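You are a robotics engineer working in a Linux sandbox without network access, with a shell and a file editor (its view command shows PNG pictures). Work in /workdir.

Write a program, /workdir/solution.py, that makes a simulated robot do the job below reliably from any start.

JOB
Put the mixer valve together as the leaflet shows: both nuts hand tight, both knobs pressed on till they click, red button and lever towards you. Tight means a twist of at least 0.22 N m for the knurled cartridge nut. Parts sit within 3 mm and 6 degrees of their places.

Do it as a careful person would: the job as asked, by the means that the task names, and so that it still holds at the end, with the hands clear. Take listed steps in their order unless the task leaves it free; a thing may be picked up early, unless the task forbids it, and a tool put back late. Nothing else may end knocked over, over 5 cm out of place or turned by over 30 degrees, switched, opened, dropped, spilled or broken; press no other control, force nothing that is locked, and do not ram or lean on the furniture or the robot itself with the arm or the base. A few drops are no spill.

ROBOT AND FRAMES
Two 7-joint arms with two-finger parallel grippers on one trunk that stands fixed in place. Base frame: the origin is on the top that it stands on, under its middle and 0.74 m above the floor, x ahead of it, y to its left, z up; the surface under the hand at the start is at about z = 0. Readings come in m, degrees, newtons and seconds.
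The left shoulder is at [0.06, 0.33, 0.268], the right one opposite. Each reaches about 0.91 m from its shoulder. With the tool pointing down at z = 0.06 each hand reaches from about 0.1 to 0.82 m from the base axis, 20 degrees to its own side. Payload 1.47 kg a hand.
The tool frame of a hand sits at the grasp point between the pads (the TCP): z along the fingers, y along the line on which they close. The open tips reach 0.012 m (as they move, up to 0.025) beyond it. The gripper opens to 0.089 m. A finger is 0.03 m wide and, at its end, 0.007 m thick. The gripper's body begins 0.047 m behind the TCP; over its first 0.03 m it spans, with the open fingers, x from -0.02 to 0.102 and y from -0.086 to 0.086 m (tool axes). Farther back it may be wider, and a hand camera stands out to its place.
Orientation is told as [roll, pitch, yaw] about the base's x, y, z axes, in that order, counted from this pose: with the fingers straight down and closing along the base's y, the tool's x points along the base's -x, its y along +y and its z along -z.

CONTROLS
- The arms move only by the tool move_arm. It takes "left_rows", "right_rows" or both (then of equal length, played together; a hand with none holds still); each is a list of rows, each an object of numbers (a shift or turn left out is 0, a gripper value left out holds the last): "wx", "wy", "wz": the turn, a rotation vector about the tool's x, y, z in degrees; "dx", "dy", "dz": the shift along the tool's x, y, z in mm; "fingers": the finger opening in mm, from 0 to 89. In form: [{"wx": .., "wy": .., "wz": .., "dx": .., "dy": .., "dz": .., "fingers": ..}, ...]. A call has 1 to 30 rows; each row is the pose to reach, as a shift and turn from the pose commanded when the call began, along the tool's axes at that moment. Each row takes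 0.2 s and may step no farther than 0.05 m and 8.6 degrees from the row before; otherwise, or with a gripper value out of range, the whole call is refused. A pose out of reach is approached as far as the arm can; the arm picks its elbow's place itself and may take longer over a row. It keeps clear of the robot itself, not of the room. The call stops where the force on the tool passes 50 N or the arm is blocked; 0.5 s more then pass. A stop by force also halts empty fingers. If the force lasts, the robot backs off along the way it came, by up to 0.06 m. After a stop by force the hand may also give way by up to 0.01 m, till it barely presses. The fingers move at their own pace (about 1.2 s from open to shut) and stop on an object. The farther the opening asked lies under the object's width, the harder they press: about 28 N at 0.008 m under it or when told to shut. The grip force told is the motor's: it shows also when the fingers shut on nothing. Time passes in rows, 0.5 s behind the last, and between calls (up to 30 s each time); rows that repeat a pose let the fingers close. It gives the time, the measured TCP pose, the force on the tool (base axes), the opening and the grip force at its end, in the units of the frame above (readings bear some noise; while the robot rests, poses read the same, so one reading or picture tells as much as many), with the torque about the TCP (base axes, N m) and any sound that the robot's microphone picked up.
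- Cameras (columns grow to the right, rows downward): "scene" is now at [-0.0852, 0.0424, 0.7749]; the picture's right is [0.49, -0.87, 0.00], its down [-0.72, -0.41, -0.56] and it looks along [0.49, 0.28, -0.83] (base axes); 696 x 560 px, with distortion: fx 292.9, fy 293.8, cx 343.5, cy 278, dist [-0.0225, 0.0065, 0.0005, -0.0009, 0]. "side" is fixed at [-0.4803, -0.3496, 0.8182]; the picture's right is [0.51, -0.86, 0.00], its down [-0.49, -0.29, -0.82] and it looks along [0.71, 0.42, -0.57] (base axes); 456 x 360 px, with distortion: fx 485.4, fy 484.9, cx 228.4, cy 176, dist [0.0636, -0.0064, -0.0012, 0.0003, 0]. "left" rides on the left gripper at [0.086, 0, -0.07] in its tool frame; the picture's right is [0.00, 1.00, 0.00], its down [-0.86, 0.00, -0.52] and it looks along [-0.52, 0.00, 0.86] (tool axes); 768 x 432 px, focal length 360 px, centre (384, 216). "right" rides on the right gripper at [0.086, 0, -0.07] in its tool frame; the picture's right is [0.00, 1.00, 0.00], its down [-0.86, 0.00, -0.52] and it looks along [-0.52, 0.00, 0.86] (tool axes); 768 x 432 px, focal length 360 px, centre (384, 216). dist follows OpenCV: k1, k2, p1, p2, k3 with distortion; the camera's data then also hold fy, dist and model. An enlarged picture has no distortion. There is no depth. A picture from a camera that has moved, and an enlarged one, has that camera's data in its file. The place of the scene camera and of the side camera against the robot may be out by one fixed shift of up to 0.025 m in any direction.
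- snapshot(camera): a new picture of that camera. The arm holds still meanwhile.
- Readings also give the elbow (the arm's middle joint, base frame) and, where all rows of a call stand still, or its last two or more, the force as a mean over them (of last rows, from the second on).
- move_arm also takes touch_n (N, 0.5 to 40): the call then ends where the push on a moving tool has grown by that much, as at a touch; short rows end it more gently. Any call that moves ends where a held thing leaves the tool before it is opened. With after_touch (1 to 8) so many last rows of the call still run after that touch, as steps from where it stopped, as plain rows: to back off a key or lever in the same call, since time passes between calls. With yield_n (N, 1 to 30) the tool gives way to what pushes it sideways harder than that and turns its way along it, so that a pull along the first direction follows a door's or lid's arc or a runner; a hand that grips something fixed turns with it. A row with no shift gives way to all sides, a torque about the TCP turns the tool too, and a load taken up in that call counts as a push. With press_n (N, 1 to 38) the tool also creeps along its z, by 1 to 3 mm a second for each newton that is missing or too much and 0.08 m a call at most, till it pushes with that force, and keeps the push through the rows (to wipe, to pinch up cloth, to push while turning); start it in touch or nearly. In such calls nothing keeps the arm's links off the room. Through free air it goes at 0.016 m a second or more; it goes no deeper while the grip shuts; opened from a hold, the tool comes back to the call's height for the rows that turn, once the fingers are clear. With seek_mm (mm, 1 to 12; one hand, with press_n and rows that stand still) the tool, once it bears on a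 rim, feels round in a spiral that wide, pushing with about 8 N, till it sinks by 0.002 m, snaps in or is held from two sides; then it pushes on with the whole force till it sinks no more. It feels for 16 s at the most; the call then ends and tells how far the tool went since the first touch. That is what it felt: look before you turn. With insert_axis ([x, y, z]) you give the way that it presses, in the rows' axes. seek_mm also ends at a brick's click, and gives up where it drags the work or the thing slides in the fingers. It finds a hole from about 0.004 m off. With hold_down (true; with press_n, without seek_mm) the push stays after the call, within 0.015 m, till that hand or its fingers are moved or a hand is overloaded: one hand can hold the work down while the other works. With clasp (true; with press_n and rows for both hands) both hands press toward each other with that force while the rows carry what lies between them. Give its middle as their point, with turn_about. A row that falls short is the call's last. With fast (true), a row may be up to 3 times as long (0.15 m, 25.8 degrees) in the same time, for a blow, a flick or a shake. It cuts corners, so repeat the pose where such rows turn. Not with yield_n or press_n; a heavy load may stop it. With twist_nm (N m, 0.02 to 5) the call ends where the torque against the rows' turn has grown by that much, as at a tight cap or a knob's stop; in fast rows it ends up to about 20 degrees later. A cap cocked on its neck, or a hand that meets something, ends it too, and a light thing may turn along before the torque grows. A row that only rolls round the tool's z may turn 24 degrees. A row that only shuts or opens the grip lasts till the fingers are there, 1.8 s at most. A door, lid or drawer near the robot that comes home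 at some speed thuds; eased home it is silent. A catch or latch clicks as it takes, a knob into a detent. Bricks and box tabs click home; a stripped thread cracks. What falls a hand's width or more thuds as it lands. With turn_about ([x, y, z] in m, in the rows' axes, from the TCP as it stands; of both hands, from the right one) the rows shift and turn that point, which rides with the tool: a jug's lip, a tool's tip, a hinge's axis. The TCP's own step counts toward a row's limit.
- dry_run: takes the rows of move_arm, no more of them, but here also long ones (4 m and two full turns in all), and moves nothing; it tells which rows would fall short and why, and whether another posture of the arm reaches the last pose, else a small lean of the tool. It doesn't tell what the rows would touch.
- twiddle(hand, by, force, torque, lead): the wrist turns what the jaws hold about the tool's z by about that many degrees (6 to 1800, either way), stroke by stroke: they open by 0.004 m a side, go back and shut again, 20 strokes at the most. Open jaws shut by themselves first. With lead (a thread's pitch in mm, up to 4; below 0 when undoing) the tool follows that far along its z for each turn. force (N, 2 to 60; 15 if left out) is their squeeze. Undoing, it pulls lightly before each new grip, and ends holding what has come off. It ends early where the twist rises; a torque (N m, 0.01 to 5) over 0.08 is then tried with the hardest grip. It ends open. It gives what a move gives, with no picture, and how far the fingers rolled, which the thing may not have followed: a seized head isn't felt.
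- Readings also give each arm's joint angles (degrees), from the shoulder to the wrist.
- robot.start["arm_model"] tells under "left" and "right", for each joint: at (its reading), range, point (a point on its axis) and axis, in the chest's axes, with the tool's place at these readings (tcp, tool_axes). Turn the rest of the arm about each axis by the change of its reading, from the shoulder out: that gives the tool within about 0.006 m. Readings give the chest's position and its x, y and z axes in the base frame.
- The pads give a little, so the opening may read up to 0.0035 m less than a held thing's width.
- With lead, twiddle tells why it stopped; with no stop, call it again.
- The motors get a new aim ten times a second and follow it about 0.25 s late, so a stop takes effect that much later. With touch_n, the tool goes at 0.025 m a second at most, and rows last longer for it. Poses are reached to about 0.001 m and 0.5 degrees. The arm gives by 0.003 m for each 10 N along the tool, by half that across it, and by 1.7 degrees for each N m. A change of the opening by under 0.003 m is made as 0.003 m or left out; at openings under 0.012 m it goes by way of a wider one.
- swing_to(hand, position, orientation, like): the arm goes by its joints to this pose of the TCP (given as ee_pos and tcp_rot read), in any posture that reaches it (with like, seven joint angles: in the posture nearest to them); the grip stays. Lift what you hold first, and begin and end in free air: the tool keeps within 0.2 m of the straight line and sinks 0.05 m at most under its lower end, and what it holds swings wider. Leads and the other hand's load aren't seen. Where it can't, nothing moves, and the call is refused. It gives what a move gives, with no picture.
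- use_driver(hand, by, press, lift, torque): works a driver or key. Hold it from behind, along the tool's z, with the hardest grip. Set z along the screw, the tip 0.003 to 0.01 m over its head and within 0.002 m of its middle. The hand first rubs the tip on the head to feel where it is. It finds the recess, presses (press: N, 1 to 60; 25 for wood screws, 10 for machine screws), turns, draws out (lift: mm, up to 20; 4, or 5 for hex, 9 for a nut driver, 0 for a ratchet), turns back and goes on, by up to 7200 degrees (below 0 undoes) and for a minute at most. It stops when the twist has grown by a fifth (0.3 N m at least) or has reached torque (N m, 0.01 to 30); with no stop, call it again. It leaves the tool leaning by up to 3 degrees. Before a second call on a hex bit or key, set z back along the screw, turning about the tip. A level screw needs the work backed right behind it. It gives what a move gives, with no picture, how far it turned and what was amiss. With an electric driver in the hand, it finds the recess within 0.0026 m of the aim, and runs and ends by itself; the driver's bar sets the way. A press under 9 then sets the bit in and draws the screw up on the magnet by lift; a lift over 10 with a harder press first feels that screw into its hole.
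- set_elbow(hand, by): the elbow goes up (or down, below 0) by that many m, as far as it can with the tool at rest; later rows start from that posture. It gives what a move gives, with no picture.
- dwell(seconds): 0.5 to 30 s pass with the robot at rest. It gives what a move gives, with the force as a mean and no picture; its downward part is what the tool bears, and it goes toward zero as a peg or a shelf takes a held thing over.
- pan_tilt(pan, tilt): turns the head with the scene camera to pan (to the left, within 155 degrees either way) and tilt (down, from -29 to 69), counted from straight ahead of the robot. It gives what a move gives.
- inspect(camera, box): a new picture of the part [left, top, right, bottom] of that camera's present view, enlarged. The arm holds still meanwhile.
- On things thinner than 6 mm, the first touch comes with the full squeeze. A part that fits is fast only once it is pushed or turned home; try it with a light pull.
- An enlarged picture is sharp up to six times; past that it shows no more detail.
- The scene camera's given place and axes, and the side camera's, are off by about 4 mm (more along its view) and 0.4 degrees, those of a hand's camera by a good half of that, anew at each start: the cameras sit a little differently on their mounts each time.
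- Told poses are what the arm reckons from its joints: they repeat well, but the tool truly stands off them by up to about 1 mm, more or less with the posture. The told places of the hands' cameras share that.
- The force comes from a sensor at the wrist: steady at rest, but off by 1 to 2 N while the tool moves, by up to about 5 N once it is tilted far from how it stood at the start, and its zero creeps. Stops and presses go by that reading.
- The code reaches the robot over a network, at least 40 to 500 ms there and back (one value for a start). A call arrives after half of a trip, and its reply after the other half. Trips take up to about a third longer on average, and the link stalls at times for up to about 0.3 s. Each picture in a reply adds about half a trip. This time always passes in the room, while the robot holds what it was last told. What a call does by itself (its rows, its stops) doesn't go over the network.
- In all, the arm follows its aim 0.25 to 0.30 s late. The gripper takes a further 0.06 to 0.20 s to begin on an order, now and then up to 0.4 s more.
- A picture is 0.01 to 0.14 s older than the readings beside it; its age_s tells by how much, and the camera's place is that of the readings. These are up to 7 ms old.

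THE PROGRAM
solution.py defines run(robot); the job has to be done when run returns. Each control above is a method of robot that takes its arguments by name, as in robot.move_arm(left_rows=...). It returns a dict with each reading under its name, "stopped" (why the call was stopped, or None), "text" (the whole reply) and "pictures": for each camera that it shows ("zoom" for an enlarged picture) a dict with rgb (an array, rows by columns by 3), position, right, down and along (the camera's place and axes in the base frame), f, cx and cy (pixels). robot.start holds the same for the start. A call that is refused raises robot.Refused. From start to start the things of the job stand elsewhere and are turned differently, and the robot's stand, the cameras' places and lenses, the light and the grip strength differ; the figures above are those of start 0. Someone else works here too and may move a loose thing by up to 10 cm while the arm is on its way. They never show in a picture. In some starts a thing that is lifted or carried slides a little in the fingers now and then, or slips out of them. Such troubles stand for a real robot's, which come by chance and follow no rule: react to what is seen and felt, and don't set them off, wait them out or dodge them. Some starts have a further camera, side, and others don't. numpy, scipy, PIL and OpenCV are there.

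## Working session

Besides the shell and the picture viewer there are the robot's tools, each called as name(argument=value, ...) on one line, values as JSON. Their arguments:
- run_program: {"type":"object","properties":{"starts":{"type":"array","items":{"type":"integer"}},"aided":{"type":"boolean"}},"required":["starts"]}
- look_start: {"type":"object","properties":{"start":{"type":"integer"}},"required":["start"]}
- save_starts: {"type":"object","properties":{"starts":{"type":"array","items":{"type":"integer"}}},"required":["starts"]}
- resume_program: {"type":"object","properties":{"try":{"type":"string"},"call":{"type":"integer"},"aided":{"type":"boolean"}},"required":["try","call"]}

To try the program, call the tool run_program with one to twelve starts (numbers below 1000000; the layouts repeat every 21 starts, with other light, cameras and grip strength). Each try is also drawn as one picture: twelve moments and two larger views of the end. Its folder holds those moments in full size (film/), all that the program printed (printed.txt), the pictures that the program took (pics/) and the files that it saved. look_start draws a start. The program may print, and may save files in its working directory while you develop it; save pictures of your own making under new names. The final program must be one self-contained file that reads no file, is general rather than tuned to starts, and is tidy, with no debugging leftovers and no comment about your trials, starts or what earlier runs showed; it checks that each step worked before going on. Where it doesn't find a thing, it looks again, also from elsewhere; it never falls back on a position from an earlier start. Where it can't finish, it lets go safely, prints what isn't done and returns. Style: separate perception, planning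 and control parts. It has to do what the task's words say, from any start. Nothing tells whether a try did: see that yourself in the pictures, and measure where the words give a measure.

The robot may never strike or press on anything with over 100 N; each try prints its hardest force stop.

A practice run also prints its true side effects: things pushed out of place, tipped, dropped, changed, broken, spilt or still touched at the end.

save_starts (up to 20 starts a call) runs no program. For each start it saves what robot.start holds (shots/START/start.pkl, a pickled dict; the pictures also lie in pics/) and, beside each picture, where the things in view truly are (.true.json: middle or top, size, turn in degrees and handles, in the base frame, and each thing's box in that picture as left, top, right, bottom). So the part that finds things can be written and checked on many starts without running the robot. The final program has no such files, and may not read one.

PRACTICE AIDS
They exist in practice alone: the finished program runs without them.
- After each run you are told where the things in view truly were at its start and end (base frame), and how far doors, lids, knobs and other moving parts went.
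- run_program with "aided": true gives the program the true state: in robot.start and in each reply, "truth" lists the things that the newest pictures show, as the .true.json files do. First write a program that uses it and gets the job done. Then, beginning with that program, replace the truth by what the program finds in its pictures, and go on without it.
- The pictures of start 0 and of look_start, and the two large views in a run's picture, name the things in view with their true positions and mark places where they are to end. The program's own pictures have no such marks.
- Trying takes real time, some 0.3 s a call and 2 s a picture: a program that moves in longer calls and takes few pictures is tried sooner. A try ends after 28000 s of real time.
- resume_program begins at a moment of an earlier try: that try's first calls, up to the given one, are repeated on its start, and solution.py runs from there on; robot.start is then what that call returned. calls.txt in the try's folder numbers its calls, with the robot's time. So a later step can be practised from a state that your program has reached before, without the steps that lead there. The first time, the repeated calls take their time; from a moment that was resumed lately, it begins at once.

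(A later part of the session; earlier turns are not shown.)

```bash
cd /workdir; cat src/c_vision.py
```

```text
# =============================================================================
# Perception: pictures and model matching
# =============================================================================


def ramp(values, zero, one):
    return np.clip((values - zero) / (one - zero), 0, 1)


def tones(rgb):
    """Redness, yellowness and lightness, on a logarithmic scale."""
    r, g, b = np.moveaxis(np.log(rgb.astype(np.float32) + 12), -1, 0)
    return np.stack([r - g, g - b, (r + g) / 2], axis=-1)


class View:
    """A picture with its pinhole camera. `wood` holds the bench's tones in that camera."""

    def __init__(self, rgb, pose, focal, centre, wood):
        self.rgb, self.pose, self.focal, self.centre, self.wood = rgb, pose, focal, np.asarray(centre), wood
        self.eye = place(pose)
        self.extent = np.array(rgb.shape[1::-1])

    def posed(self, pose):
        return View(self.rgb, pose, self.focal, self.centre, self.wood)

    def pixels(self, seen):
        """Where points of the camera's frame fall in the picture."""
        return seen[..., :2] / np.maximum(seen[..., 2:], 1) * self.focal + self.centre

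    def project(self, points):
        return self.pixels(apply(inv(self.pose), points))

    def covers(self, pixels, border=2):
        return ((pixels > border) & (pixels < self.extent - border)).all(-1)

    def density(self, point):
        """Pixels per mm at a point."""
        return self.focal / max(apply(inv(self.pose), point)[2], 1)

    def near(self, point, radius, grain):
        """The picture as a camera at the same spot would take it, aimed at a point, at `grain` mm a pixel."""
        ahead = (point - self.eye) / norm(point - self.eye)
        down = np.cross(ahead, self.pose[:3, 0])
        pose = frame(np.cross(down, ahead), down, ahead, self.eye)
        finer = int(np.clip(np.ceil(self.density(point) * grain - 0.2), 1, 4))
        half, focal = int(radius / grain) + 4, norm(point - self.eye) / grain
        rays = np.array([[1, 0, 0.5 - half * finer], [0, 1, 0.5 - half * finer], [0, 0, focal * finer]])
        lens = np.array([[self.focal, 0, self.centre[0] - 0.5], [0, self.focal, self.centre[1] - 0.5], [0, 0, 1]])
        rgb = cv2.warpPerspective(self.rgb, lens @ self.pose[:3, :3].T @ pose[:3, :3] @ rays, (2 * half * finer,) * 2,
                                  flags=cv2.INTER_LINEAR | cv2.WARP_INVERSE_MAP, borderValue=(0, 0, 0))
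        rgb = cv2.resize(rgb, (2 * half, 2 * half), interpolation=cv2.INTER_AREA)
        return View(rgb, pose, focal, (half, half), self.wood)

    def sample(self, points):
        """The colours at a grid of points; black where the picture ends."""
        pixels = (self.project(points) - 0.5).astype(np.float32)
        return cv2.remap(self.rgb, pixels[..., 0], pixels[..., 1], cv2.INTER_LINEAR)

    @cached_property
    def smooth(self):
        return cv2.GaussianBlur(np.log(self.rgb.astype(np.float32) + 20), (0, 0), 1.0)

    @cached_property
    def edges(self):
        """Edge strength from 0 to 1, as a complex number whose phase is twice the edge's direction."""
        shades = cv2.GaussianBlur(tones(self.rgb), (0, 0), 0.8) * np.float32([1.5, 1.5, 1])
        slope = (cv2.Scharr(shades, -1, 1, 0) + 1j * cv2.Scharr(shades, -1, 0, 1)) / 32
        square = (slope * slope).sum(-1)
        known = cv2.erode(self.rgb.any(-1).astype(np.uint8), np.ones((5, 5), np.uint8))
        return (known * square / (abs(square) + 0.04 ** 2)).astype(np.complex64)

    @cached_property
    def paints(self):
        return paint_maps(self.rgb, self.wood)


def stitch(tiles, focal):
    """One view from enlarged parts of a camera's picture."""
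    low = np.min([-t.centre * focal / t.focal for t in tiles], axis=0)
    high = np.max([(t.extent - t.centre) * focal / t.focal for t in tiles], axis=0)
    width, height = np.ceil(high - low).astype(int)
    rgb = np.zeros((height, width, 3), np.uint8)
    for tile in tiles:
        k = focal / tile.focal
        warp = np.c_[k * np.eye(2), k * (0.5 - tile.centre) - low - 0.5]
        cv2.warpAffine(tile.rgb, warp, (width, height), rgb, borderMode=cv2.BORDER_TRANSPARENT)
    return View(rgb, tiles[0].pose, focal, -low, tiles[0].wood)


def paint_maps(rgb, wood):
    """How well each pixel fits each paint, from 0 to 1."""
    red, yellow, light = np.moveaxis(tones(rgb) - wood.astype(np.float32), -1, 0)
    warmth = yellow + red
    maps = [ramp(red - 0.3 * np.maximum(yellow, 0), 0.15, 0.4),
            ramp(-warmth, 0.75, 1.05),
            ramp(yellow, 0.1, 0.3) * ramp(red, 0.35, 0.2),
            ramp(-yellow, 0.04, 0.16) * ramp(-warmth, 1.05, 0.8) * ramp(red, 0.2, 0.05) * ramp(light, -1.2, -0.8),
            ramp(-light, 0.3, 0.8)]
    return np.array(maps) * rgb.any(-1)


def edge_points(view, body, pose, screens, most=10000):
    """The body's edges in sight, in its own frame. `screens` lists (body, pose) that may hide some."""
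    return unscreened(view, body.edges_from(apply(inv(pose), view.eye), most), pose, screens)


def unscreened(view, table, pose, screens):
    for screen, screen_pose in screens:
        back = inv(screen_pose)
        table = table[~screen.blocks(apply(back @ pose, table[:, :3]), apply(back, view.eye))]
    return table


def edge_normals(view, placement, table):
    """The pixels of edge points and the directions across the edges there."""
    pixels = view.pixels(apply(placement, table[:, :3]))
    along = view.pixels(apply(placement, table[:, :3] + 0.1 * table[:, 6:9])) - pixels
    return pixels, along[:, ::-1] * [1, -1] / (norm(along, axis=1)[:, None] + 1e-9)


def match(view, body, pose, offsets, screens=(), most=260):
    """How well the edges and the paints fit, each from 0 to 1, with the body shifted by each offset."""
    placement = inv(view.pose) @ pose
    moves = (offsets @ view.pose[:3, :3]).astype(np.float32)

    def cells(points):
        x, y, z = apply(placement, points).astype(np.float32).T[:, :, None] + moves.T[:, None]
        zoom = np.float32(view.focal) / np.maximum(z, 1)
        column = np.clip(x * zoom + np.float32(view.centre[0]), 0, int(view.extent[0]) - 1).astype(np.int32)
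        row = np.clip(y * zoom + np.float32(view.centre[1]), 0, int(view.extent[1]) - 1).astype(np.int32)
        return row * int(view.extent[0]) + column

    edges = edge_points(view, body, pose, screens, most)
    skin = unscreened(view, body.skin_from(apply(inv(pose), view.eye), pose[2, :3], most // 6), pose, screens)
    if len(edges) < 8:
        return np.zeros((2, len(offsets)))
    across = edge_normals(view, placement, edges)[1] @ [1, -1j]
    edge_fit = ((across ** 2).astype(np.complex64) @ view.edges.ravel()[cells(edges[:, :3])]).real / len(edges)
    paint_fit, weights = np.full(len(offsets), -0.1), 0.1
    for paint in np.unique(skin[:, 6]).astype(int):
        points = skin[skin[:, 6] == paint, :3]
        weight = min(len(points), 12)
        paint_fit = paint_fit + weight * np.log(0.1 + 0.9 * view.paints[paint].ravel()[cells(points)].mean(0))
        weights += weight
    return np.array([np.maximum(edge_fit, 0), np.exp(paint_fit / weights)])


def best_match(view, body, poses, offsets, screens=(), most=260):
    """The best score over poses and offsets, and its pose."""
    best = (-1.0, None)
    for pose in poses:
        edge_fit, paint_fit = match(view, body, pose, offsets, screens, most)
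        scores = np.sqrt((edge_fit + 0.02) * paint_fit)
        k = scores.argmax()
        if scores[k] > best[0]:
            best = (float(scores[k]), shift(*offsets[k]) @ pose)
    return best


def nearest_edges(view, pixels, normals, window):
    """How far off the strongest nearby edge lies along each normal, and its strength."""
    steps = np.arange(-window - 1, window + 1.01, 0.5)
    profile = 0
    for side in (-1.5, 0, 1.5):
        start = pixels - 0.5 + side * normals[:, ::-1] * [-1, 1]
        grid = (start[:, None] + steps[:, None] * normals[:, None]).astype(np.float32)
        profile = profile + cv2.remap(view.smooth, grid[..., 0], grid[..., 1], cv2.INTER_LINEAR,
                                      borderMode=cv2.BORDER_REPLICATE) / 3
    slope = norm(profile[:, 2:] - profile[:, :-2], axis=2)
    before, here, after = slope[:, :-2], slope[:, 1:-1], slope[:, 2:]
    merit = np.sqrt(here) * ((here > before) & (here >= after)) * np.exp(-(steps[2:-2] / window) ** 2)
    pick = np.arange(len(pixels)), merit.argmax(1)
    bend = np.minimum(before[pick] - 2 * here[pick] + after[pick], -1e-9)
    found = merit[pick] > 0
    return (steps[2:-2][pick[1]] + 0.25 * (before[pick] - after[pick]) / bend) * found, here[pick] * found


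def fit_edges(views, body, placement, sigma, screens=(), windows=(2.0, 1.2, 0.7, 0.45, 0.45), start=0.0):
    """The parameters that lay the body's edges on those in the pictures.

    placement(x, view) gives the poses of the camera and of the body; sigma tells how far each
    parameter may stray from zero; windows are the search widths in mm, round by round.
    """
    sigma = np.asarray(sigma, float)
    x = np.zeros(len(sigma)) + start
    free = np.flatnonzero(sigma)
    tables = []
    for view in views:
        camera, pose = placement(x, view)
        tables.append(edge_points(view.posed(camera), body, pose, screens))

    def in_camera(x, view):
        camera, pose = placement(x, view)
        return inv(camera) @ pose

    for window in windows:
        slopes, gaps, weights, scales = [], [], [], []
        for view, table in zip(views, tables):
            seen = in_camera(x, view)
            pixels, normals = edge_normals(view, seen, table)
            inside = view.covers(pixels, 4)
            if inside.sum() < 8:
                continue
            points, pixels, normals = table[inside, :3], pixels[inside], normals[inside]
            width = max(1.5, window * view.focal / np.median(apply(seen, points)[:, 2]))
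            gap, strength = nearest_edges(view, pixels, normals, width)
            moved = [view.pixels(apply(in_camera(x + 0.01 * np.eye(len(x))[k], view), points)) for k in free]
            slopes.append(np.column_stack([((m - pixels) * normals).sum(1) / 0.01 for m in moved]))
            gaps.append(gap)
            weights.append(ramp(strength, 0.008, 0.04) * min(1, 60 / len(gap)))
            scales.append(np.full(len(gap), width / 3))
        if not gaps:
            break
        slope, gap, weight, scale = (np.concatenate(a) for a in (slopes, gaps, weights, scales))
        step, prior = np.zeros(len(free)), sigma[free] ** -2
        for _ in range(6):
            robust = weight / (scale ** 2 + (gap - slope @ step) ** 2)
            step = np.linalg.solve(slope.T * robust @ slope + np.diag(prior), slope.T @ (robust * gap) - prior * x[free])
        x[free] += step
    return x


def refine(view, body, pose, sigma, screens=(), axes=shift(), **options):
    """The body's pose after a fit; sigma holds shifts and turns about its middle, along the given axes."""
    pivot = shift(*apply(pose, body.middle) - place(axes)) @ axes

    def moved(x):
        return pivot @ nudge(x) @ inv(pivot) @ pose

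    return moved(fit_edges([view], body, lambda x, _: (view.pose, moved(x)), sigma, screens, **options))
```

```bash
cd /workdir; cat src/d_find.py
```

```text
# =============================================================================
# Perception: finding the valve, its surroundings and the loose parts
# =============================================================================

LIKELY = 0.45  # the least score of a match that is worth a closer look
SURE = 0.55  # the least score of a match that is acted on


@dataclass(eq=False)
class Kind:
    """A sort of part: how it looks and how it is held."""
    name: str
    body: Body
    key: tuple  # the paint that gives it away: (paint, height, blob radius)
    width: float  # across the grip
    tips: float  # height of the finger tips on the part
    turns: int = 1  # how many turns about the upright look different
    spins: tuple = tuple(range(0, 360, 15))  # turns of the hand in which it may be held
    alongs: tuple = (0,)  # places along its x at which it may be held

    @property
    def core(self):
        """The body of revolution that makes up most of it."""
        return self.body if self.turns == 1 else BARE_KNOB

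    @property
    def reversible(self):
        return self.body in (SLEEVE, STOP_RING)

    @property
    def opening(self):
        return self.width + 13

    def spin_cost(self, spins):
        return 0.2 * abs(wrap(2 * (spins - self.spins[0]))) / 2 * (self.turns > 1)


KNOB_SPINS = (90, 60, 75, 105, 120, 240, 255, 270, 285, 300)
WHITE = Kind("white cartridge", WHITE_CARTRIDGE, (GREY, 32, 7), 18.1, 29.0)
FLOW = Kind("blue cartridge", BLUE_CARTRIDGE, (BLUE, 24, 8), 18.1, 29.0)
NUTS = Kind("cartridge nut", NUT, (BRASS, 13, 12), 35.0, 5.5)
RING = Kind("stop ring", STOP_RING, (RED, 7, 10), 29.6, 2.0)
SLEEVES = Kind("sleeve", SLEEVE, (DARK, 45, 12), 42.3, 27.0)
PLATE = Kind("face plate", FACE_PLATE, (GREY, 10, 30), 56.0, 1.5, 40, (0, 180), (0, -20, 20, -40, 40))
KNOB = Kind("temperature knob", TEMPERATURE_KNOB, (GREY, 29, 12), 41.4, 11.0, 18, KNOB_SPINS)
LEVER = Kind("lever knob", LEVER_KNOB, (GREY, 29, 12), 41.4, 11.0, 24, KNOB_SPINS)
KINDS = (WHITE, FLOW, NUTS, RING, SLEEVES, PLATE, KNOB, LEVER)


@dataclass(eq=False)
class Part:
    kind: Kind
    pose: np.ndarray
    score: float = 0.0

    @property
    def middle(self):
        return apply(self.pose, self.kind.body.middle)

    @property
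    def bottom(self):
        return apply(self.pose, self.kind.body.creases[:, :3])[:, 2].min()

    @property
    def shape(self):
        return self.kind.body, self.pose


def level_grid(pose, half_x, half_y, step, height=0.0):
    x, y = np.meshgrid(np.arange(-half_x, half_x + 1, step), np.arange(-half_y, half_y + 1, step))
    return apply(pose, np.dstack([x, y, np.full(x.shape, height)]).astype(float))


def wood_tones(view, points):
    """The bench's tones, from points of which most lie on bare wood."""
    rgb = view.sample(points).reshape(-1, 3)
    shades = tones(rgb[rgb.any(1)])
    return np.median(shades[shades[:, 1] > np.percentile(shades[:, 1], 20)], axis=0)


def blobs(view, grid, key, most, visible=None):
    """The points of a grid where a paint is densest; visible(points) tells where to trust the picture."""
    paint, height, radius = key
    points = grid + height * UP
    step = norm(grid[0, 1] - grid[0, 0])
    amount = paint_maps(view.sample(points), view.wood)[paint]
    if visible:
        amount *= cv2.resize(visible(points[1::3, 1::3]).astype(np.float32), amount.shape[::-1])
    density = cv2.GaussianBlur(amount, (0, 0), 0.7 * radius / step)
    density -= 0.6 * cv2.GaussianBlur(amount, (0, 0), 2.0 * radius / step)
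    peaks = (density >= cv2.dilate(density, np.ones((int(radius / step) * 2 + 3,) * 2))) & (density > 0.05)
    return grid[peaks][np.argsort(-density[peaks])[:most]]


def turned(pose, angles, about=(0, 0, 0)):
    """The pose turned about the upright through one of its points."""
    pivot = apply(pose, about)
    return [shift(*pivot) @ turn(z=angle) @ shift(*-pivot) @ pose for angle in angles]


def find_valve(view):
    """The valve's score and pose in a wide picture."""
    grid = level_grid(shift(380), 400, 600, 4)
    best = (0.0, None)
    for spot in blobs(view, grid, (BRASS, 45, 35), 3):
        coarse = view.near(spot, 200, 3.5)
        _, pose = best_match(coarse, VALVE, turned(shift(*spot), range(0, 360, 8)), disc(30, 5), most=90)
        fine = view.near(spot, 200, 1.3)
        best = max(best, best_match(fine, VALVE, turned(pose, np.arange(-6, 7, 1.5)), disc(9, 1.5)), key=lambda b: b[0])
    return best


def find_leaflet(view, valve):
    """The score and pose of the leaflet, which stands behind the valve."""
    pose = valve @ shift(y=230)
    for grain, span, reach in ((8.0, 36, 220), (4.0, 6, 30), (1.6, 2, 8)):
        angles = np.arange(-span, span + 0.1, grain / 2)
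        score, pose = best_match(view.near(place(pose) + 130 * UP, 300 + reach, grain), LEAFLET,
                                 turned(pose, angles), disc(reach, 1.2 * grain))
    return score, pose


def find_wall(view, valve, leaflet):
    """A pose on the bench's back edge with y into the wall; just behind the leaflet if no edge shows."""
    behind = apply(inv(valve) @ leaflet, [[-210, 90, 0], [210, 90, 0]])[:, 1].max()
    best = (0.012, valve @ shift(y=behind))
    for angle in np.arange(-8, 9):
        band = valve @ shift(y=behind + 110) @ turn(z=angle)
        rgb = view.sample(level_grid(band, 620, 140, 3))
        shades = cv2.blur(tones(rgb)[..., 1], (15, 1))
        fall = np.where(rgb[:-4].any(-1) & rgb[4:].any(-1), shades[:-4] - shades[4:], 0)
        strength = np.clip(fall, -0.1, 0.1).mean(1)
        if strength.max() > best[0]:
            best = (strength.max(), band @ shift(y=3 * (strength.argmax() + 2) - 140))
    return best[1]


def locate(view, kind, stance, spot, reach, turns, screens=()):
    """The best fit of a part in a given stance, with its middle within reach of a spot on the bench."""
    body = kind.body
    middle = apply(stance, body.middle)
    pose = shift(spot[0] - middle[0], spot[1] - middle[1]) @ stance
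    centre = apply(pose, body.middle)
    grain = max(1.4, body.size / 35) if turns > 1 else 1.2
    coarse = view.near(centre, body.size + reach + 4, grain)
    _, pose = best_match(coarse, body, turned(pose, np.arange(turns) * 360 / turns, body.middle),
                         disc(reach, 1.5 * grain), screens, most=110)
    fine = view.near(centre, body.size + reach + 4, max(0.8, 0.9 / view.density(centre)))
    angles = np.linspace(-1, 1, 5) * 200 / turns if turns > 1 else [0]
    score, pose = best_match(fine, body, turned(pose, angles, body.middle), disc(2.5 * grain, 0.8), screens)
    return Part(kind, pose, score)


def lean_plate(view, plate):
    """The best fit of the face plate, which may lie flat, on its rest, or lean on something."""
    close = view.near(plate.middle, 130, max(1.2, 0.9 / view.density(plate.middle)))
    sight = (view.eye - plate.middle) / (view.eye - plate.middle)[2]
    fits = []
    for height, *tilt in ((4, 0, 0), (15, 0, 0), (11, 0, 5), (11, 0, -5), (11, 13, 0), (11, -13, 0)):
        middle = plate.middle + (height - plate.middle[2]) * sight
        stance = shift(*middle) @ turn(z=yaw_of(plate.pose)) @ turn(*tilt) @ shift(*-FACE_PLATE.middle)
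        _, pose = best_match(close, FACE_PLATE, turned(stance, (-3, 0, 3), FACE_PLATE.middle), disc(7, 1.5), most=130)
        sigma = (3, 3, 3, 4, 2, 2) if any(tilt) else (3, 3, 1 + 2 * (height > 4), 0, 0, 2)
        pose = refine(view, FACE_PLATE, pose, sigma, axes=pose, windows=(4, 3, 2, 1.2, 0.8, 0.6))
        fit = Part(PLATE, pose, score_of(view, FACE_PLATE, pose))
        if any(tilt):
            fit.score -= 0.02 + 0.04 * (abs(fit.bottom) > 2.5) + 0.1 * (fit.middle[2] < 8)
        fits.append(fit)
    return max(fits, key=lambda fit: fit.score)


def score_at(close, body, pose, screens=()):
    return best_match(close, body, [pose], np.zeros((1, 3)), screens)[0]


def score_of(view, body, pose, screens=(), grain=0.6):
    centre = apply(pose, body.middle)
    return score_at(view.near(centre, body.size + 4, max(grain, 0.9 / view.density(centre))), body, pose, screens)


def overlap(a, b):
    """Whether two parts claim the same room."""
    small, big = sorted((a, b), key=lambda part: part.kind.body.size)
    if norm(a.middle - b.middle) > a.kind.body.size + b.kind.body.size:
        return False
    if small.kind is PLATE:
        return norm(a.middle - b.middle) < 60
    points = np.vstack([big.kind.body.skin[:, :3], big.kind.body.creases[:, :3]])
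    inside = small.kind.body.distance(apply(inv(small.pose) @ big.pose, points)) < -3
    return inside.sum() > 2 or big.kind is not PLATE and norm(a.middle - b.middle) < 20


def best_apart(parts):
    """The parts that don't overlap with a better one, best first."""
    kept = []
    for part in sorted(parts, key=lambda p: -p.score):
        if not any(overlap(part, other) for other in kept):
            kept.append(part)
    return kept


def find_parts(view, kinds, grid, visible):
    """The standing parts that a picture shows on a grid."""
    found = []
    for kind in kinds:
        for spot in blobs(view, grid, kind.key, 6 if kind.key[0] == GREY else 4, visible):
            part = locate(view, kind, shift(), spot, 30 if kind is PLATE else 20, kind.turns)
            if kind is PLATE and part.score > 0.35:
                part = lean_plate(view, part)
            if part.score > LIKELY and visible(part.middle[None])[0]:
                found.append(part)
    return best_apart(found)


def stances(kind):
    """Turnings that point a part's axis in all directions."""
    rings = ((0, 1), (30, 6), (60, 12), (90, 24), (120, 12), (150, 6), (180, 1))
    return [turn(z=azimuth) @ turn(y=tilt) for tilt, count in rings if tilt <= 90 or not kind.reversible
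            for azimuth in range(0, 180 if tilt == 90 and kind.reversible else 360, 360 // count)]


def swivelled(pose, about, turns):
    """The pose turned by rotation vectors of its own frame about one of its points."""
    return [pose @ shift(*about) @ turn(*vector) @ shift(*-about) for vector in turns]


def resting(view, body, pose, level):
    """The pose slid along the line of sight until the body rests on a level."""
    sight = view.eye - apply(pose, body.middle)
    return shift(*sight * (level - apply(pose, body.creases[:, :3])[:, 2].min()) / sight[2]) @ pose


def evidence(view, body, pose, score, screens):
    """A score, weighted by how much of the picture the pose explains and by the colours that it hides."""
    pixels = view.project(apply(pose, edge_points(view, body, pose, screens)[:, :3]))
    cells = np.unique(np.floor(pixels / view.density(place(pose)) / 2.5) @ [1, 1j])
    shown = body.skin_from(apply(inv(pose), view.eye), pose[2, :3], 60)[:, 6]
    hidden = [paint for paint in (RED, BLUE, BRASS) if paint in body.skin[:, 6] and (shown == paint).sum() < 3]
    return score * len(cells) ** 0.25 * 0.88 ** len(hidden)


def settle(view, kind, pose, level, steady, screens):
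    """A round part from a rough pose: either steady on a level, or leaning or lying on something above it."""
    core, about = kind.core, kind.core.middle
    centre = apply(pose, about)
    close = view.near(centre, kind.body.size + 22, max(0.7, 0.9 / view.density(centre)))
    sight = (view.eye - centre) / (view.eye - centre)[2]
    if steady:
        _, pose = best_match(close, core, turned(pose, np.arange(-9, 10, 3), about), disc(3, 0.75), screens)
    else:
        for step, heights in ((12, (0, 9, 18)), (7, (-4, 0, 4)), (4, (0,))):
            offsets = np.vstack([disc(0.35 * step, 0.12 * step) + height * sight for height in heights])
            _, pose = best_match(close, core, swivelled(pose, about, disc(step, step)), offsets, screens, most=160)
    if kind.turns > 1:
        rolls = swivelled(pose, about, [(0, 0, angle) for angle in range(0, 360, 8)])
        pose = max(rolls, key=lambda p: evidence(close, kind.body, p, score_at(close, kind.body, p, screens), screens))
    sigma = (2, 2, 0.3, 0.5, 0.5, 4) if steady else (2, 2, 4, 4, 4, 4)
    pose = refine(view, kind.body, pose, sigma, screens, windows=(1.8, 1.2, 0.8, 0.6, 0.5))
    if Part(kind, pose).bottom < -2 and not steady:
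        pose = resting(view, kind.body, pose, 0)
    return Part(kind, pose, score_of(view, kind.body, pose, screens))


def find_fallen(view, kind, spot, reach, screens=()):
    """The best fit of a round part in any stance, near a spot on what it lies on."""
    core, centre = kind.core, spot + 16 * UP
    coarse = view.near(centre, core.size + reach + 16, 1.3)
    rough = []
    for stance in stances(kind):
        pose = resting(view, core, shift(*centre - apply(stance, core.middle)) @ stance, spot[2])
        score, pose = best_match(coarse, core, [pose], disc(reach, 1.8), screens, most=130)
        rough.append((evidence(coarse, core, pose, score, screens), pose))
    poses = [pose for _, pose in sorted(rough, key=lambda fit: -fit[0])]
    steadies = [pose for pose in poses if round(tilt_of(pose)) % 90 == 0]
    fits = [(1.0, settle(view, kind, pose, spot[2], True, screens)) for pose in steadies[:4]]
    fits += [(0.93, settle(view, kind, pose, spot[2], False, screens)) for pose in poses[:4]]
    return max(fits, key=lambda fit: fit[0] * evidence(view, *fit[1].shape, fit[1].score, screens))[1]


def refind(view, part, screens=()):
    """A part on the bench, measured in a close picture."""
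    body = part.kind.body
    if part.kind is PLATE:
        return lean_plate(view, part)
    close = view.near(part.middle, body.size + 12, 0.6)
    angles = np.arange(-9, 10, 3) if part.kind.turns > 1 else [0]
    _, pose = best_match(close, body, turned(part.pose, angles), disc(6, 0.6), screens)
    pose = refine(view, body, pose, (2, 2, 0.7, 0, 0, 3 * (part.kind.turns > 1)), screens, windows=(1.2, 0.7, 0.45))
    return Part(part.kind, pose, score_of(view, body, pose, screens))


def find_in_hand(view, part, tool, opening):
    """A held part, which may have slid or swung between the pads since it was at `part.pose`."""
    body, screens = part.kind.body, [(fingers_body(opening), tool)]
    close = view.near(part.middle, body.size + 18, 0.6 if body.size < 60 else 1.0)
    pads = tool @ shift(z=finger_reach(opening) - 8)
    offsets = disc(12, 0.75)[:, [0, 2, 1]] @ tool[:3, :3].T

    def fitted(start):
        pose = refine(view, body, start, (2, 0.5, 2, 0.5, 3, 3 * (part.kind.turns > 1)), screens, tool,
                      windows=(1.2, 0.8, 0.5, 0.4, 0.4))
        return Part(part.kind, pose, score_of(view, body, pose, screens, 0.25))

    best = fitted(part.pose)
    for swings_tried in ((0,), (-6, 6), (-12, 12, -18, 18, -25, 25)):
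        starts = [pads @ turn(y=swing) @ inv(pads) @ part.pose for swing in swings_tried]
        if part.kind in (KNOB, LEVER):
            starts = [pose for start in starts for pose in turned(start, (-6, 0, 6))]
        for start in starts:
            fit = fitted(best_match(close, body, [start], offsets, screens)[1])
            best = fit if fit.score > best.score + 0.03 else best
        if best.score > 0.62:
            break
    return best


def find_on_seat(view, kind, seat, screens):
    """A part on or above its seat."""
    close = view.near(apply(seat, kind.body.middle) + 12 * UP, kind.body.size + 24, 0.6 if kind is not PLATE else 1.0)
    offsets = np.vstack([disc(1.2, 0.6) + rise * UP for rise in np.arange(-2, 36, 0.75)])
    _, pose = best_match(close, kind.body, [seat], offsets, screens)
    pose = refine(view, kind.body, pose, (0.5, 0.5, 2, 1, 1, 3 * (kind.turns > 1)), screens, windows=(1.2, 0.8, 0.5, 0.4))
    return Part(kind, pose, score_of(view, kind.body, pose, screens))


def find_valve_closely(view, valve):
    """The valve's score and pose in a hand's picture, from a rough pose."""
    close = view.near(place(valve), 200, 2.0)
    score, pose = best_match(close, VALVE, turned(valve, range(-6, 7, 2)), disc(45, 2.5), most=130)
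    return score, refine(view, VALVE, pose, (3, 3, 0, 0, 0, 2), windows=(4, 3, 2, 1.2))


def find_bores(view, valve):
    """Where the mouths of the two bores show in a close picture."""
    close = view.near(apply(valve, [0, 0, 60]), 100, 0.6)
    _, pose = best_match(close, VALVE_TOP, turned(valve, range(-2, 3)), disc(13, 0.7))
    pose = refine(view, VALVE_TOP, pose, (1, 1, 3, 0, 0, 1), windows=(1.2, 0.9, 0.7, 0.5))
    return view.project(apply(pose, MOUTHS))


def fit_mount(views, valve):
    """From pictures of the valve from several sides: how the camera is off its given place, and the valve's pose."""
    sigma = np.array([2.5, 2.5, 3, 0.15, 0.15, 0.15, 4, 4, 1])
    bores = [find_bores(view, valve) for view in views]

    def placement(x, view):
        return view.pose @ nudge(x[:6]), valve @ shift(*x[6:8]) @ turn(z=x[8])

    def misses(x):
        rows = [x / sigma]
        for view, pixels in zip(views, bores):
            camera, pose = placement(x, view)
            mouths = apply(pose, MOUTHS)
            rows.append((view.posed(camera).project(mouths) - pixels).ravel() / view.density(mouths[0]) / 0.3)
        return np.concatenate(rows)

    x = least_squares(misses, np.zeros(9)).x
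    x = fit_edges(views, VALVE_TOP, placement, sigma, windows=(0.9, 0.7, 0.5, 0.4, 0.4), start=x)
    return nudge(x[:6]), placement(x, views[0])[1]


def align_to_valve(view, valve):
    """The view with its camera shifted so that it shows the valve where that is known to be."""
    score, seen = best_match(view.near(place(valve), 200, 1.3), VALVE, [valve], disc(45, 1.5), most=130)
    if score < LIKELY:
        return view
    camera = shift(*place(valve) - place(seen)) @ view.pose
    sight = view.near(place(valve), 1, 1).pose

    def placement(x, _):
        return shift(*sight[:3, :3] @ x) @ camera, valve

    return view.posed(placement(fit_edges([view], VALVE, placement, (3, 3, 12), windows=(4, 3, 2, 1.5, 1.5)), view)[0])
```

```bash
cd /workdir; cat src/e_kin.py src/f_world.py
```

```text
# =============================================================================
# Planning: the arms' kinematics and the room they take up
# =============================================================================

# Balls that fill the right arm with all joints at zero: link, centre from the base, radius.
LINK_BALLS = np.array([
    (1, 0, 0, 200, 50), (1, 0, 0, 265, 56), (1, 0, 45, 268, 54),
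    (2, 0, 88, 268, 55), (2, 0, 85, 330, 52), (2, 0, 60, 385, 55), (2, 0, 15, 430, 54),
    (3, 0, 0, 490, 48), (3, 25, 0, 530, 50), (3, 52, 0, 561, 52),
    (4, 52, -40, 561, 48), (4, 52, -75, 561, 50), (4, 25, -78, 625, 50), (4, 0, -70, 680, 50),
    (4, -20, -30, 700, 50), (4, -25, 0, 725, 48),
    (5, -25, 0, 775, 44), (5, -25, -35, 820, 48), (5, -25, -65, 860, 44), (5, -25, -65, 903, 44),
    (6, -25, -10, 903, 44), (6, -65, 0, 900, 44), (6, -101, 0, 890, 46), (6, -101, 0, 930, 46),
    (6, -101, 0, 975, 44)], float)
SHOULDER_BALLS = slice(0, 6)
WRIST_BALLS = slice(19, None)  # with those of the hand, which follow
JOINT_COSTS = np.array([1.0, 1.0, 0.8, 0.8, 0.5, 0.5, 0.3])


def hand_balls(opening):
    """Balls that fill the gripper, in the tool frame: centre and radius."""
    tip, pad = finger_reach(opening), opening / 2
    balls = [(0, 0, -132, 45), (0, 18, -98, 40), (0, -18, -98, 40), (0, 25, -70, 24), (0, -25, -70, 24),
             (0, 0, -70, 24), (-50, 0, -100, 32), (86, 0, -72, 26), (55, 0, -92, 16)]
    for side in (-1, 1):
        balls += [(x, side * (pad + 3.5), tip - back, 3.5) for x in (-11.5, 0, 11.5) for back in (3.5, 11)]
        balls += [(x, side * (pad + 6), tip - back, 6.5) for x in (-9, 9) for back in (21, 32)]
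        balls += [(x, side * (pad + 12), tip - 46, 12) for x in (-5, 5)]
        balls += [(0, side * (pad + 22), tip - 64, 19), (0, side * (pad + 22), tip - 88, 20)]
    return np.array(balls, float)


def part_balls(part):
    """A row of balls round a part."""
    body = part.kind.body
    half = (body.high - body.low) / 2
    count = int(np.ceil(half.max() / np.median(half)))
    way = np.eye(3)[half.argmax()] * half.max()
    centres = apply(part.pose, np.linspace(body.middle - way, body.middle + way, 2 * count + 1)[1::2])
    return np.c_[centres, np.full(count, 1.2 * np.median(half))]


def carried(poses, balls):
    """Balls at each of several poses."""
    centres = balls[:, :3] @ np.swapaxes(poses[..., :3, :3], -1, -2) + poses[..., None, :3, 3]
    return np.concatenate([centres, np.broadcast_to(balls[:, 3:], centres.shape[:-1] + (1,))], axis=-1)


class Kinematics:
    """One arm's joints. All methods work on stacks of joint angles or poses."""

    def __init__(self, start, hand):
        model = start["arm_model"][hand]
        chest = frame(*start["chest axes"], 1000 * np.array(start["chest position"]))
        self.side = 1 if hand == "right" else -1
        self.limits = np.array(model["range"], float)
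        self.limits[3, 0] = 25  # a straighter elbow can't guide the tool
        self.points, self.axes = np.zeros((2, 7, 3))
        unwound = chest
        for k, (point, axis, angle) in enumerate(zip(1000 * np.array(model["point"]), model["axis"], model["at"])):
            axis = np.array(axis) / norm(axis)
            self.points[k], self.axes[k] = apply(unwound, point), unwound[:3, :3] @ axis
            unwound = unwound @ shift(*point) @ turn(*(-angle * axis)) @ shift(*-point)
        self.tool = unwound @ frame(*model["tool_axes"], 1000 * np.array(model["tcp"]))
        self.base = self.points[0] * [1, 1, 0]

    def links(self, angles):
        """How each link is moved from where it is with all joints at zero."""
        joints = np.zeros((len(angles), 7, 4, 4))
        turns = Rotation.from_rotvec((np.radians(angles)[..., None] * self.axes).reshape(-1, 3))
        joints[..., :3, :3] = turns.as_matrix().reshape(-1, 7, 3, 3)
        joints[..., :3, 3] = self.points - (joints[..., :3, :3] @ self.points[..., None])[..., 0]
        joints[..., 3, 3] = 1
        for k in range(1, 7):
            joints[:, k] = joints[:, k - 1] @ joints[:, k]
        return joints

    def poses(self, angles):
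        return self.links(np.atleast_2d(angles))[:, 6] @ self.tool

    def balls(self, angles, tool):
        """The balls of the links, followed by those that ride with the tool."""
        links = self.links(np.atleast_2d(angles))
        centres = np.c_[LINK_BALLS[:, 1:4] * [1, self.side, 1] + self.base, np.ones(len(LINK_BALLS))]
        balls = (links[:, LINK_BALLS[:, 0].astype(int) - 1] @ centres[..., None])[..., 0]
        balls[..., 3] = LINK_BALLS[:, 4]
        return np.concatenate([balls, carried(links[:, 6] @ self.tool, tool)], axis=1)

    def slack(self, angles):
        """How far the joints keep from their limits."""
        return np.minimum(angles - self.limits[:, 0], self.limits[:, 1] - angles).min(-1)

    def seeds(self, poses, posture):
        """A posture, turned toward each pose at the shoulder and at the wrist."""
        way = poses[:, :3, 3] - self.base
        own = place(self.poses(posture)[0]) - self.base
        angles = np.tile(np.array(posture, float), (len(poses), 1))
        angles[:, 0] = wrap(angles[:, 0] + self.side * (np.degrees(np.arctan2(way[:, 1], way[:, 0])) - heading(own)))
        tools = self.poses(angles)
        left = np.swapaxes(tools[:, :3, :3], 1, 2) @ poses[:, :3, :3]
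        roll = np.degrees(np.arctan2(left[:, 1, 0] - left[:, 0, 1], left[:, 0, 0] + left[:, 1, 1]))
        angles[:, 6] = wrap(angles[:, 6] + roll * np.sign(self.axes[6] @ self.tool[:3, 2]))
        return angles

    def solve(self, poses, seeds, still):
        """Joint angles near the seeds for the poses, with one joint kept still; NaN where there are none."""
        angles = np.array(seeds, float)
        busy = np.arange(len(angles))
        for _ in range(20):
            if not len(busy):
                break
            links = self.links(angles[busy])
            tools = links[:, 6] @ self.tool
            twist = Rotation.from_matrix(poses[busy, :3, :3] @ np.swapaxes(tools[:, :3, :3], 1, 2)).as_rotvec()
            miss = np.c_[poses[busy, :3, 3] - tools[:, :3, 3], 300 * twist]
            axes = (links[..., :3, :3] @ self.axes[..., None])[..., 0]
            points = (links[..., :3, :3] @ self.points[..., None])[..., 0] + links[..., :3, 3]
            rates = np.concatenate([np.cross(axes, tools[:, None, :3, 3] - points), 300 * axes], axis=2)
            rates[:, still] = 0
            step = np.degrees(rates @ np.linalg.solve(np.swapaxes(rates, 1, 2) @ rates + 20 * np.eye(6), miss[..., None]))
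            angles[busy] += step[..., 0] / np.maximum(1, abs(step).max(1) / 25)
            busy = busy[abs(miss).max(1) > 0.3]
        angles[busy] = np.nan
        return angles
# =============================================================================
# Planning: what stands in the way
# =============================================================================

AMPLE = 50.0  # wider gaps count as this wide


class World:
    """What is known of the bench, and the arms that work on it."""

    def __init__(self, arms, valve, leaflet, wall):
        self.arms, self.valve, self.leaflet, self.wall = arms, valve, leaflet, wall
        self.loose, self.mounted = [], []

    def other(self, arm):
        return next(a for a in self.arms if a is not arm)

    def fixtures(self):
        return [(VALVE, self.valve), (EASEL, self.leaflet), (WALL, self.wall), (STAND, shift()), (POLE, POLE_POSE),
                *[(ARM_FOOT, shift(*arm.kin.base)) for arm in self.arms]]

    def things(self, without=()):
        parts = [part.shape for part in self.loose + self.mounted if part not in without]
        return self.fixtures() + [(PLATE_REST, self.valve)] + parts

    def clearance(self, arm, without=(), other_balls=None):
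        """A function that tells how far each stack of the arm's balls keeps from everything else."""
        things = self.things(without)
        others = self.other(arm).balls() if other_balls is None else other_balls

        def gaps(balls):
            own = ball_gaps(balls[:, WRIST_BALLS], balls[:, SHOULDER_BALLS]) + 12
            moving = balls[:, 2:]
            flat = moving.reshape(-1, 4)
            gap = np.minimum(room_round(flat, things), (cdist(flat[:, :3], others[:, :3]) - others[:, 3]).min(1) - flat[:, 3])
            return np.minimum(gap.reshape(moving.shape[:2]).min(1), own)

        return gaps

    def visible(self, eye, points, balls=None):
        """Which points neither the valve, its surroundings nor an arm hides from the eye."""
        balls = np.vstack([arm.balls() for arm in self.arms]) if balls is None else balls
        flat = points.reshape(-1, 3)
        seen = ~behind_balls(eye, flat, balls)
        for body, pose in self.fixtures() + [part.shape for part in self.mounted]:
            back = inv(pose)
            seen[seen] = ~body.blocks(apply(back, flat[seen]), apply(back, eye))
        return seen.reshape(points.shape[:-1])


def room_round(balls, things):
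    """The gap between each ball and the nearest thing."""
    gap = np.full(len(balls), AMPLE)
    for body, pose in things:
        near = np.flatnonzero(norm(balls[:, :3] - apply(pose, body.middle), axis=1) - body.size - balls[:, 3] < gap)
        local = apply(inv(pose), balls[near, :3])
        close = box_distance(local, body.low, body.high) - balls[near, 3] < gap[near]
        if close.any():
            near = near[close]
            gap[near] = np.minimum(gap[near], body.distance(local[close]) - balls[near, 3])
    return gap


def ball_gaps(ones, others):
    """The least gap between two sets of balls, stack by stack."""
    distance = norm(ones[..., :, None, :3] - others[..., None, :, :3], axis=-1)
    return (distance - ones[..., :, None, 3] - others[..., None, :, 3]).min((-1, -2))


def lowest(balls):
    return (balls[..., 2] - balls[..., 3]).min(-1)


def behind_balls(eye, points, balls):
    ways = (points - eye) / norm(points - eye, axis=1)[:, None]
    centres = balls[:, :3] - eye
    tangent = (centres ** 2).sum(1) - balls[:, 3] ** 2
    return (ways @ centres[tangent > 0].T > np.sqrt(tangent[tangent > 0])).any(1)


# =============================================================================
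# Planning: routes through free air
# =============================================================================

PLAIN = (0, 0, 0, 130, 0, 45, 0)
CARRY_FLOOR = 55.0  # routes stay above parts that may not have been seen


def stations(kin, rings, wrists):
    """Postures with the tool upright, all round the base, at the given (radius, height) and wrist angles."""
    poses = np.array([upright_tool(kin.base + [radius, 0, height], 180) for radius, height in rings])
    ahead = kin.solve(poses, kin.seeds(poses, PLAIN), 2)
    return np.array([[shoulder, *angles[1:6], wrist] for angles in ahead[kin.slack(ahead) > 3]
                     for shoulder in range(-165, 166, 15) for wrist in wrists])


def raised(kin, angles):
    """Postures with the tool straight above where it is."""
    poses = np.array([shift(z=rise) for rise in (70, 150, 250)]) @ kin.poses(angles)
    found = kin.solve(poses, [angles] * 3, 4 if abs(angles[4]) > 90 else 2)
    return found[kin.slack(found) > 3]


def between(one, other):
    return np.linspace(one, other, 3 + int(norm((other - one) * JOINT_COSTS) / 2.2))


def plan_route(world, arm, goal, margin, other_balls=None):
    """Postures from the arm's present one to the goal, or None. The margin may shrink toward both ends."""
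    kin, tool, gaps = arm.kin, arm.tool_balls(), world.clearance(arm, other_balls=other_balls)

    def room(angles):
        balls = kin.balls(angles, tool)
        return np.minimum(gaps(balls), lowest(balls) - CARRY_FLOOR)

    ends = np.array([arm.angles, goal])
    end_room = room(ends) - 2

    def free(angles):
        away = cdist(angles * JOINT_COSTS, ends * JOINT_COSTS)
        return room(angles) >= np.minimum((end_room + 0.5 * np.maximum(away - 4, 0)).min(1), margin)

    if free(between(*ends)).all():
        return ends
    rings = ((170, 420), (250, 220), (260, 400), (420, 220), (430, 420), (600, 280))
    nodes = np.vstack([raised(kin, ends[0]), raised(kin, ends[1]), stations(kin, rings, ends[:, 6])])
    nodes = np.vstack([ends, nodes[free(nodes)]])
    lengths = cdist(nodes * JOINT_COSTS, nodes * JOINT_COSTS)
    lengths = lengths + 25 + lengths ** 2 / 600
    checked = set()
    for _ in range(400):
        total, before = dijkstra(lengths, indices=1, return_predecessors=True)
        if np.isinf(total[0]):
            break
        path = [0]
        while path[-1] != 1:
            path.append(before[path[-1]])
        for edge in set(zip(path, path[1:])) - checked:
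            if free(between(*nodes[list(edge)])).all():
                checked.add(edge)
            else:
                lengths[edge] = lengths[edge[::-1]] = np.inf
        if checked.issuperset(zip(path, path[1:])):
            return nodes[path]
    return None


def swings(kin, one, other):
    """The stops on a way between two postures, so that the tool never strays far from a straight line."""
    tools = kin.poses(np.linspace(one, other, 9))[:, :3, 3]
    astray = norm(tools - np.linspace(tools[0], tools[-1], 9), axis=1).max()
    if astray < 120 and tools[:, 2].min() > tools[[0, -1], 2].min() - 25:
        return [other]
    return swings(kin, one, (one + other) / 2) + swings(kin, (one + other) / 2, other)


def rests(world, arm, merit):
    """The arm's present posture and its drawn-in ones, best first; `merit` judges stacks of its balls."""
    angles = stations(arm.kin, ((170, 420), (260, 400)), [arm.angles[6]])
    clear = world.clearance(arm)(arm.kin.balls(angles, arm.tool_balls())) > 25
    angles = np.vstack([arm.angles, angles[clear]])
    ways = norm((angles - arm.angles) * JOINT_COSTS, axis=1)
    return angles[np.argsort(0.1 * ways + 10 * (ways > 0) - merit(arm.kin.balls(angles, arm.tool_balls())))]


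def plan_travel(world, approach):
    """A route for the other arm to step aside, and one for this arm to the top of an approach; or None."""
    arm, other = approach.arm, world.other(approach.arm)
    work, way = (arm.kin.balls(angles, arm.tool_balls()).reshape(-1, 4) for angles in (
        [approach.angles, approach.low_angles], np.linspace(arm.angles, approach.angles, 8)))

    def merit(balls):
        room = ball_gaps(balls, work)
        return 2 * np.minimum(room, 45) + 0.5 * np.clip(room, 0, 100) + 0.4 * np.clip(ball_gaps(balls, way), -40, 60)

    choices = rests(world, other, merit)
    for margin, rank in itertools.product((25, 10), (0, 1, 4, 9)):
        rest = choices[min(rank, len(choices) - 1)]
        balls = other.kin.balls(rest, other.tool_balls())[0]
        route = plan_route(world, arm, approach.angles, margin, balls) if ball_gaps(balls, work) > 6 else None
        aside = plan_route(world, other, rest, margin) if route is not None else None
        if aside is not None:
            return aside, route
    return None


def column(arm):
    """The balls of an arm that can't be moved out of the way."""
    return np.array([[*arm.kin.base[:2], height, 62] for height in range(200, 560, 60)])
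```

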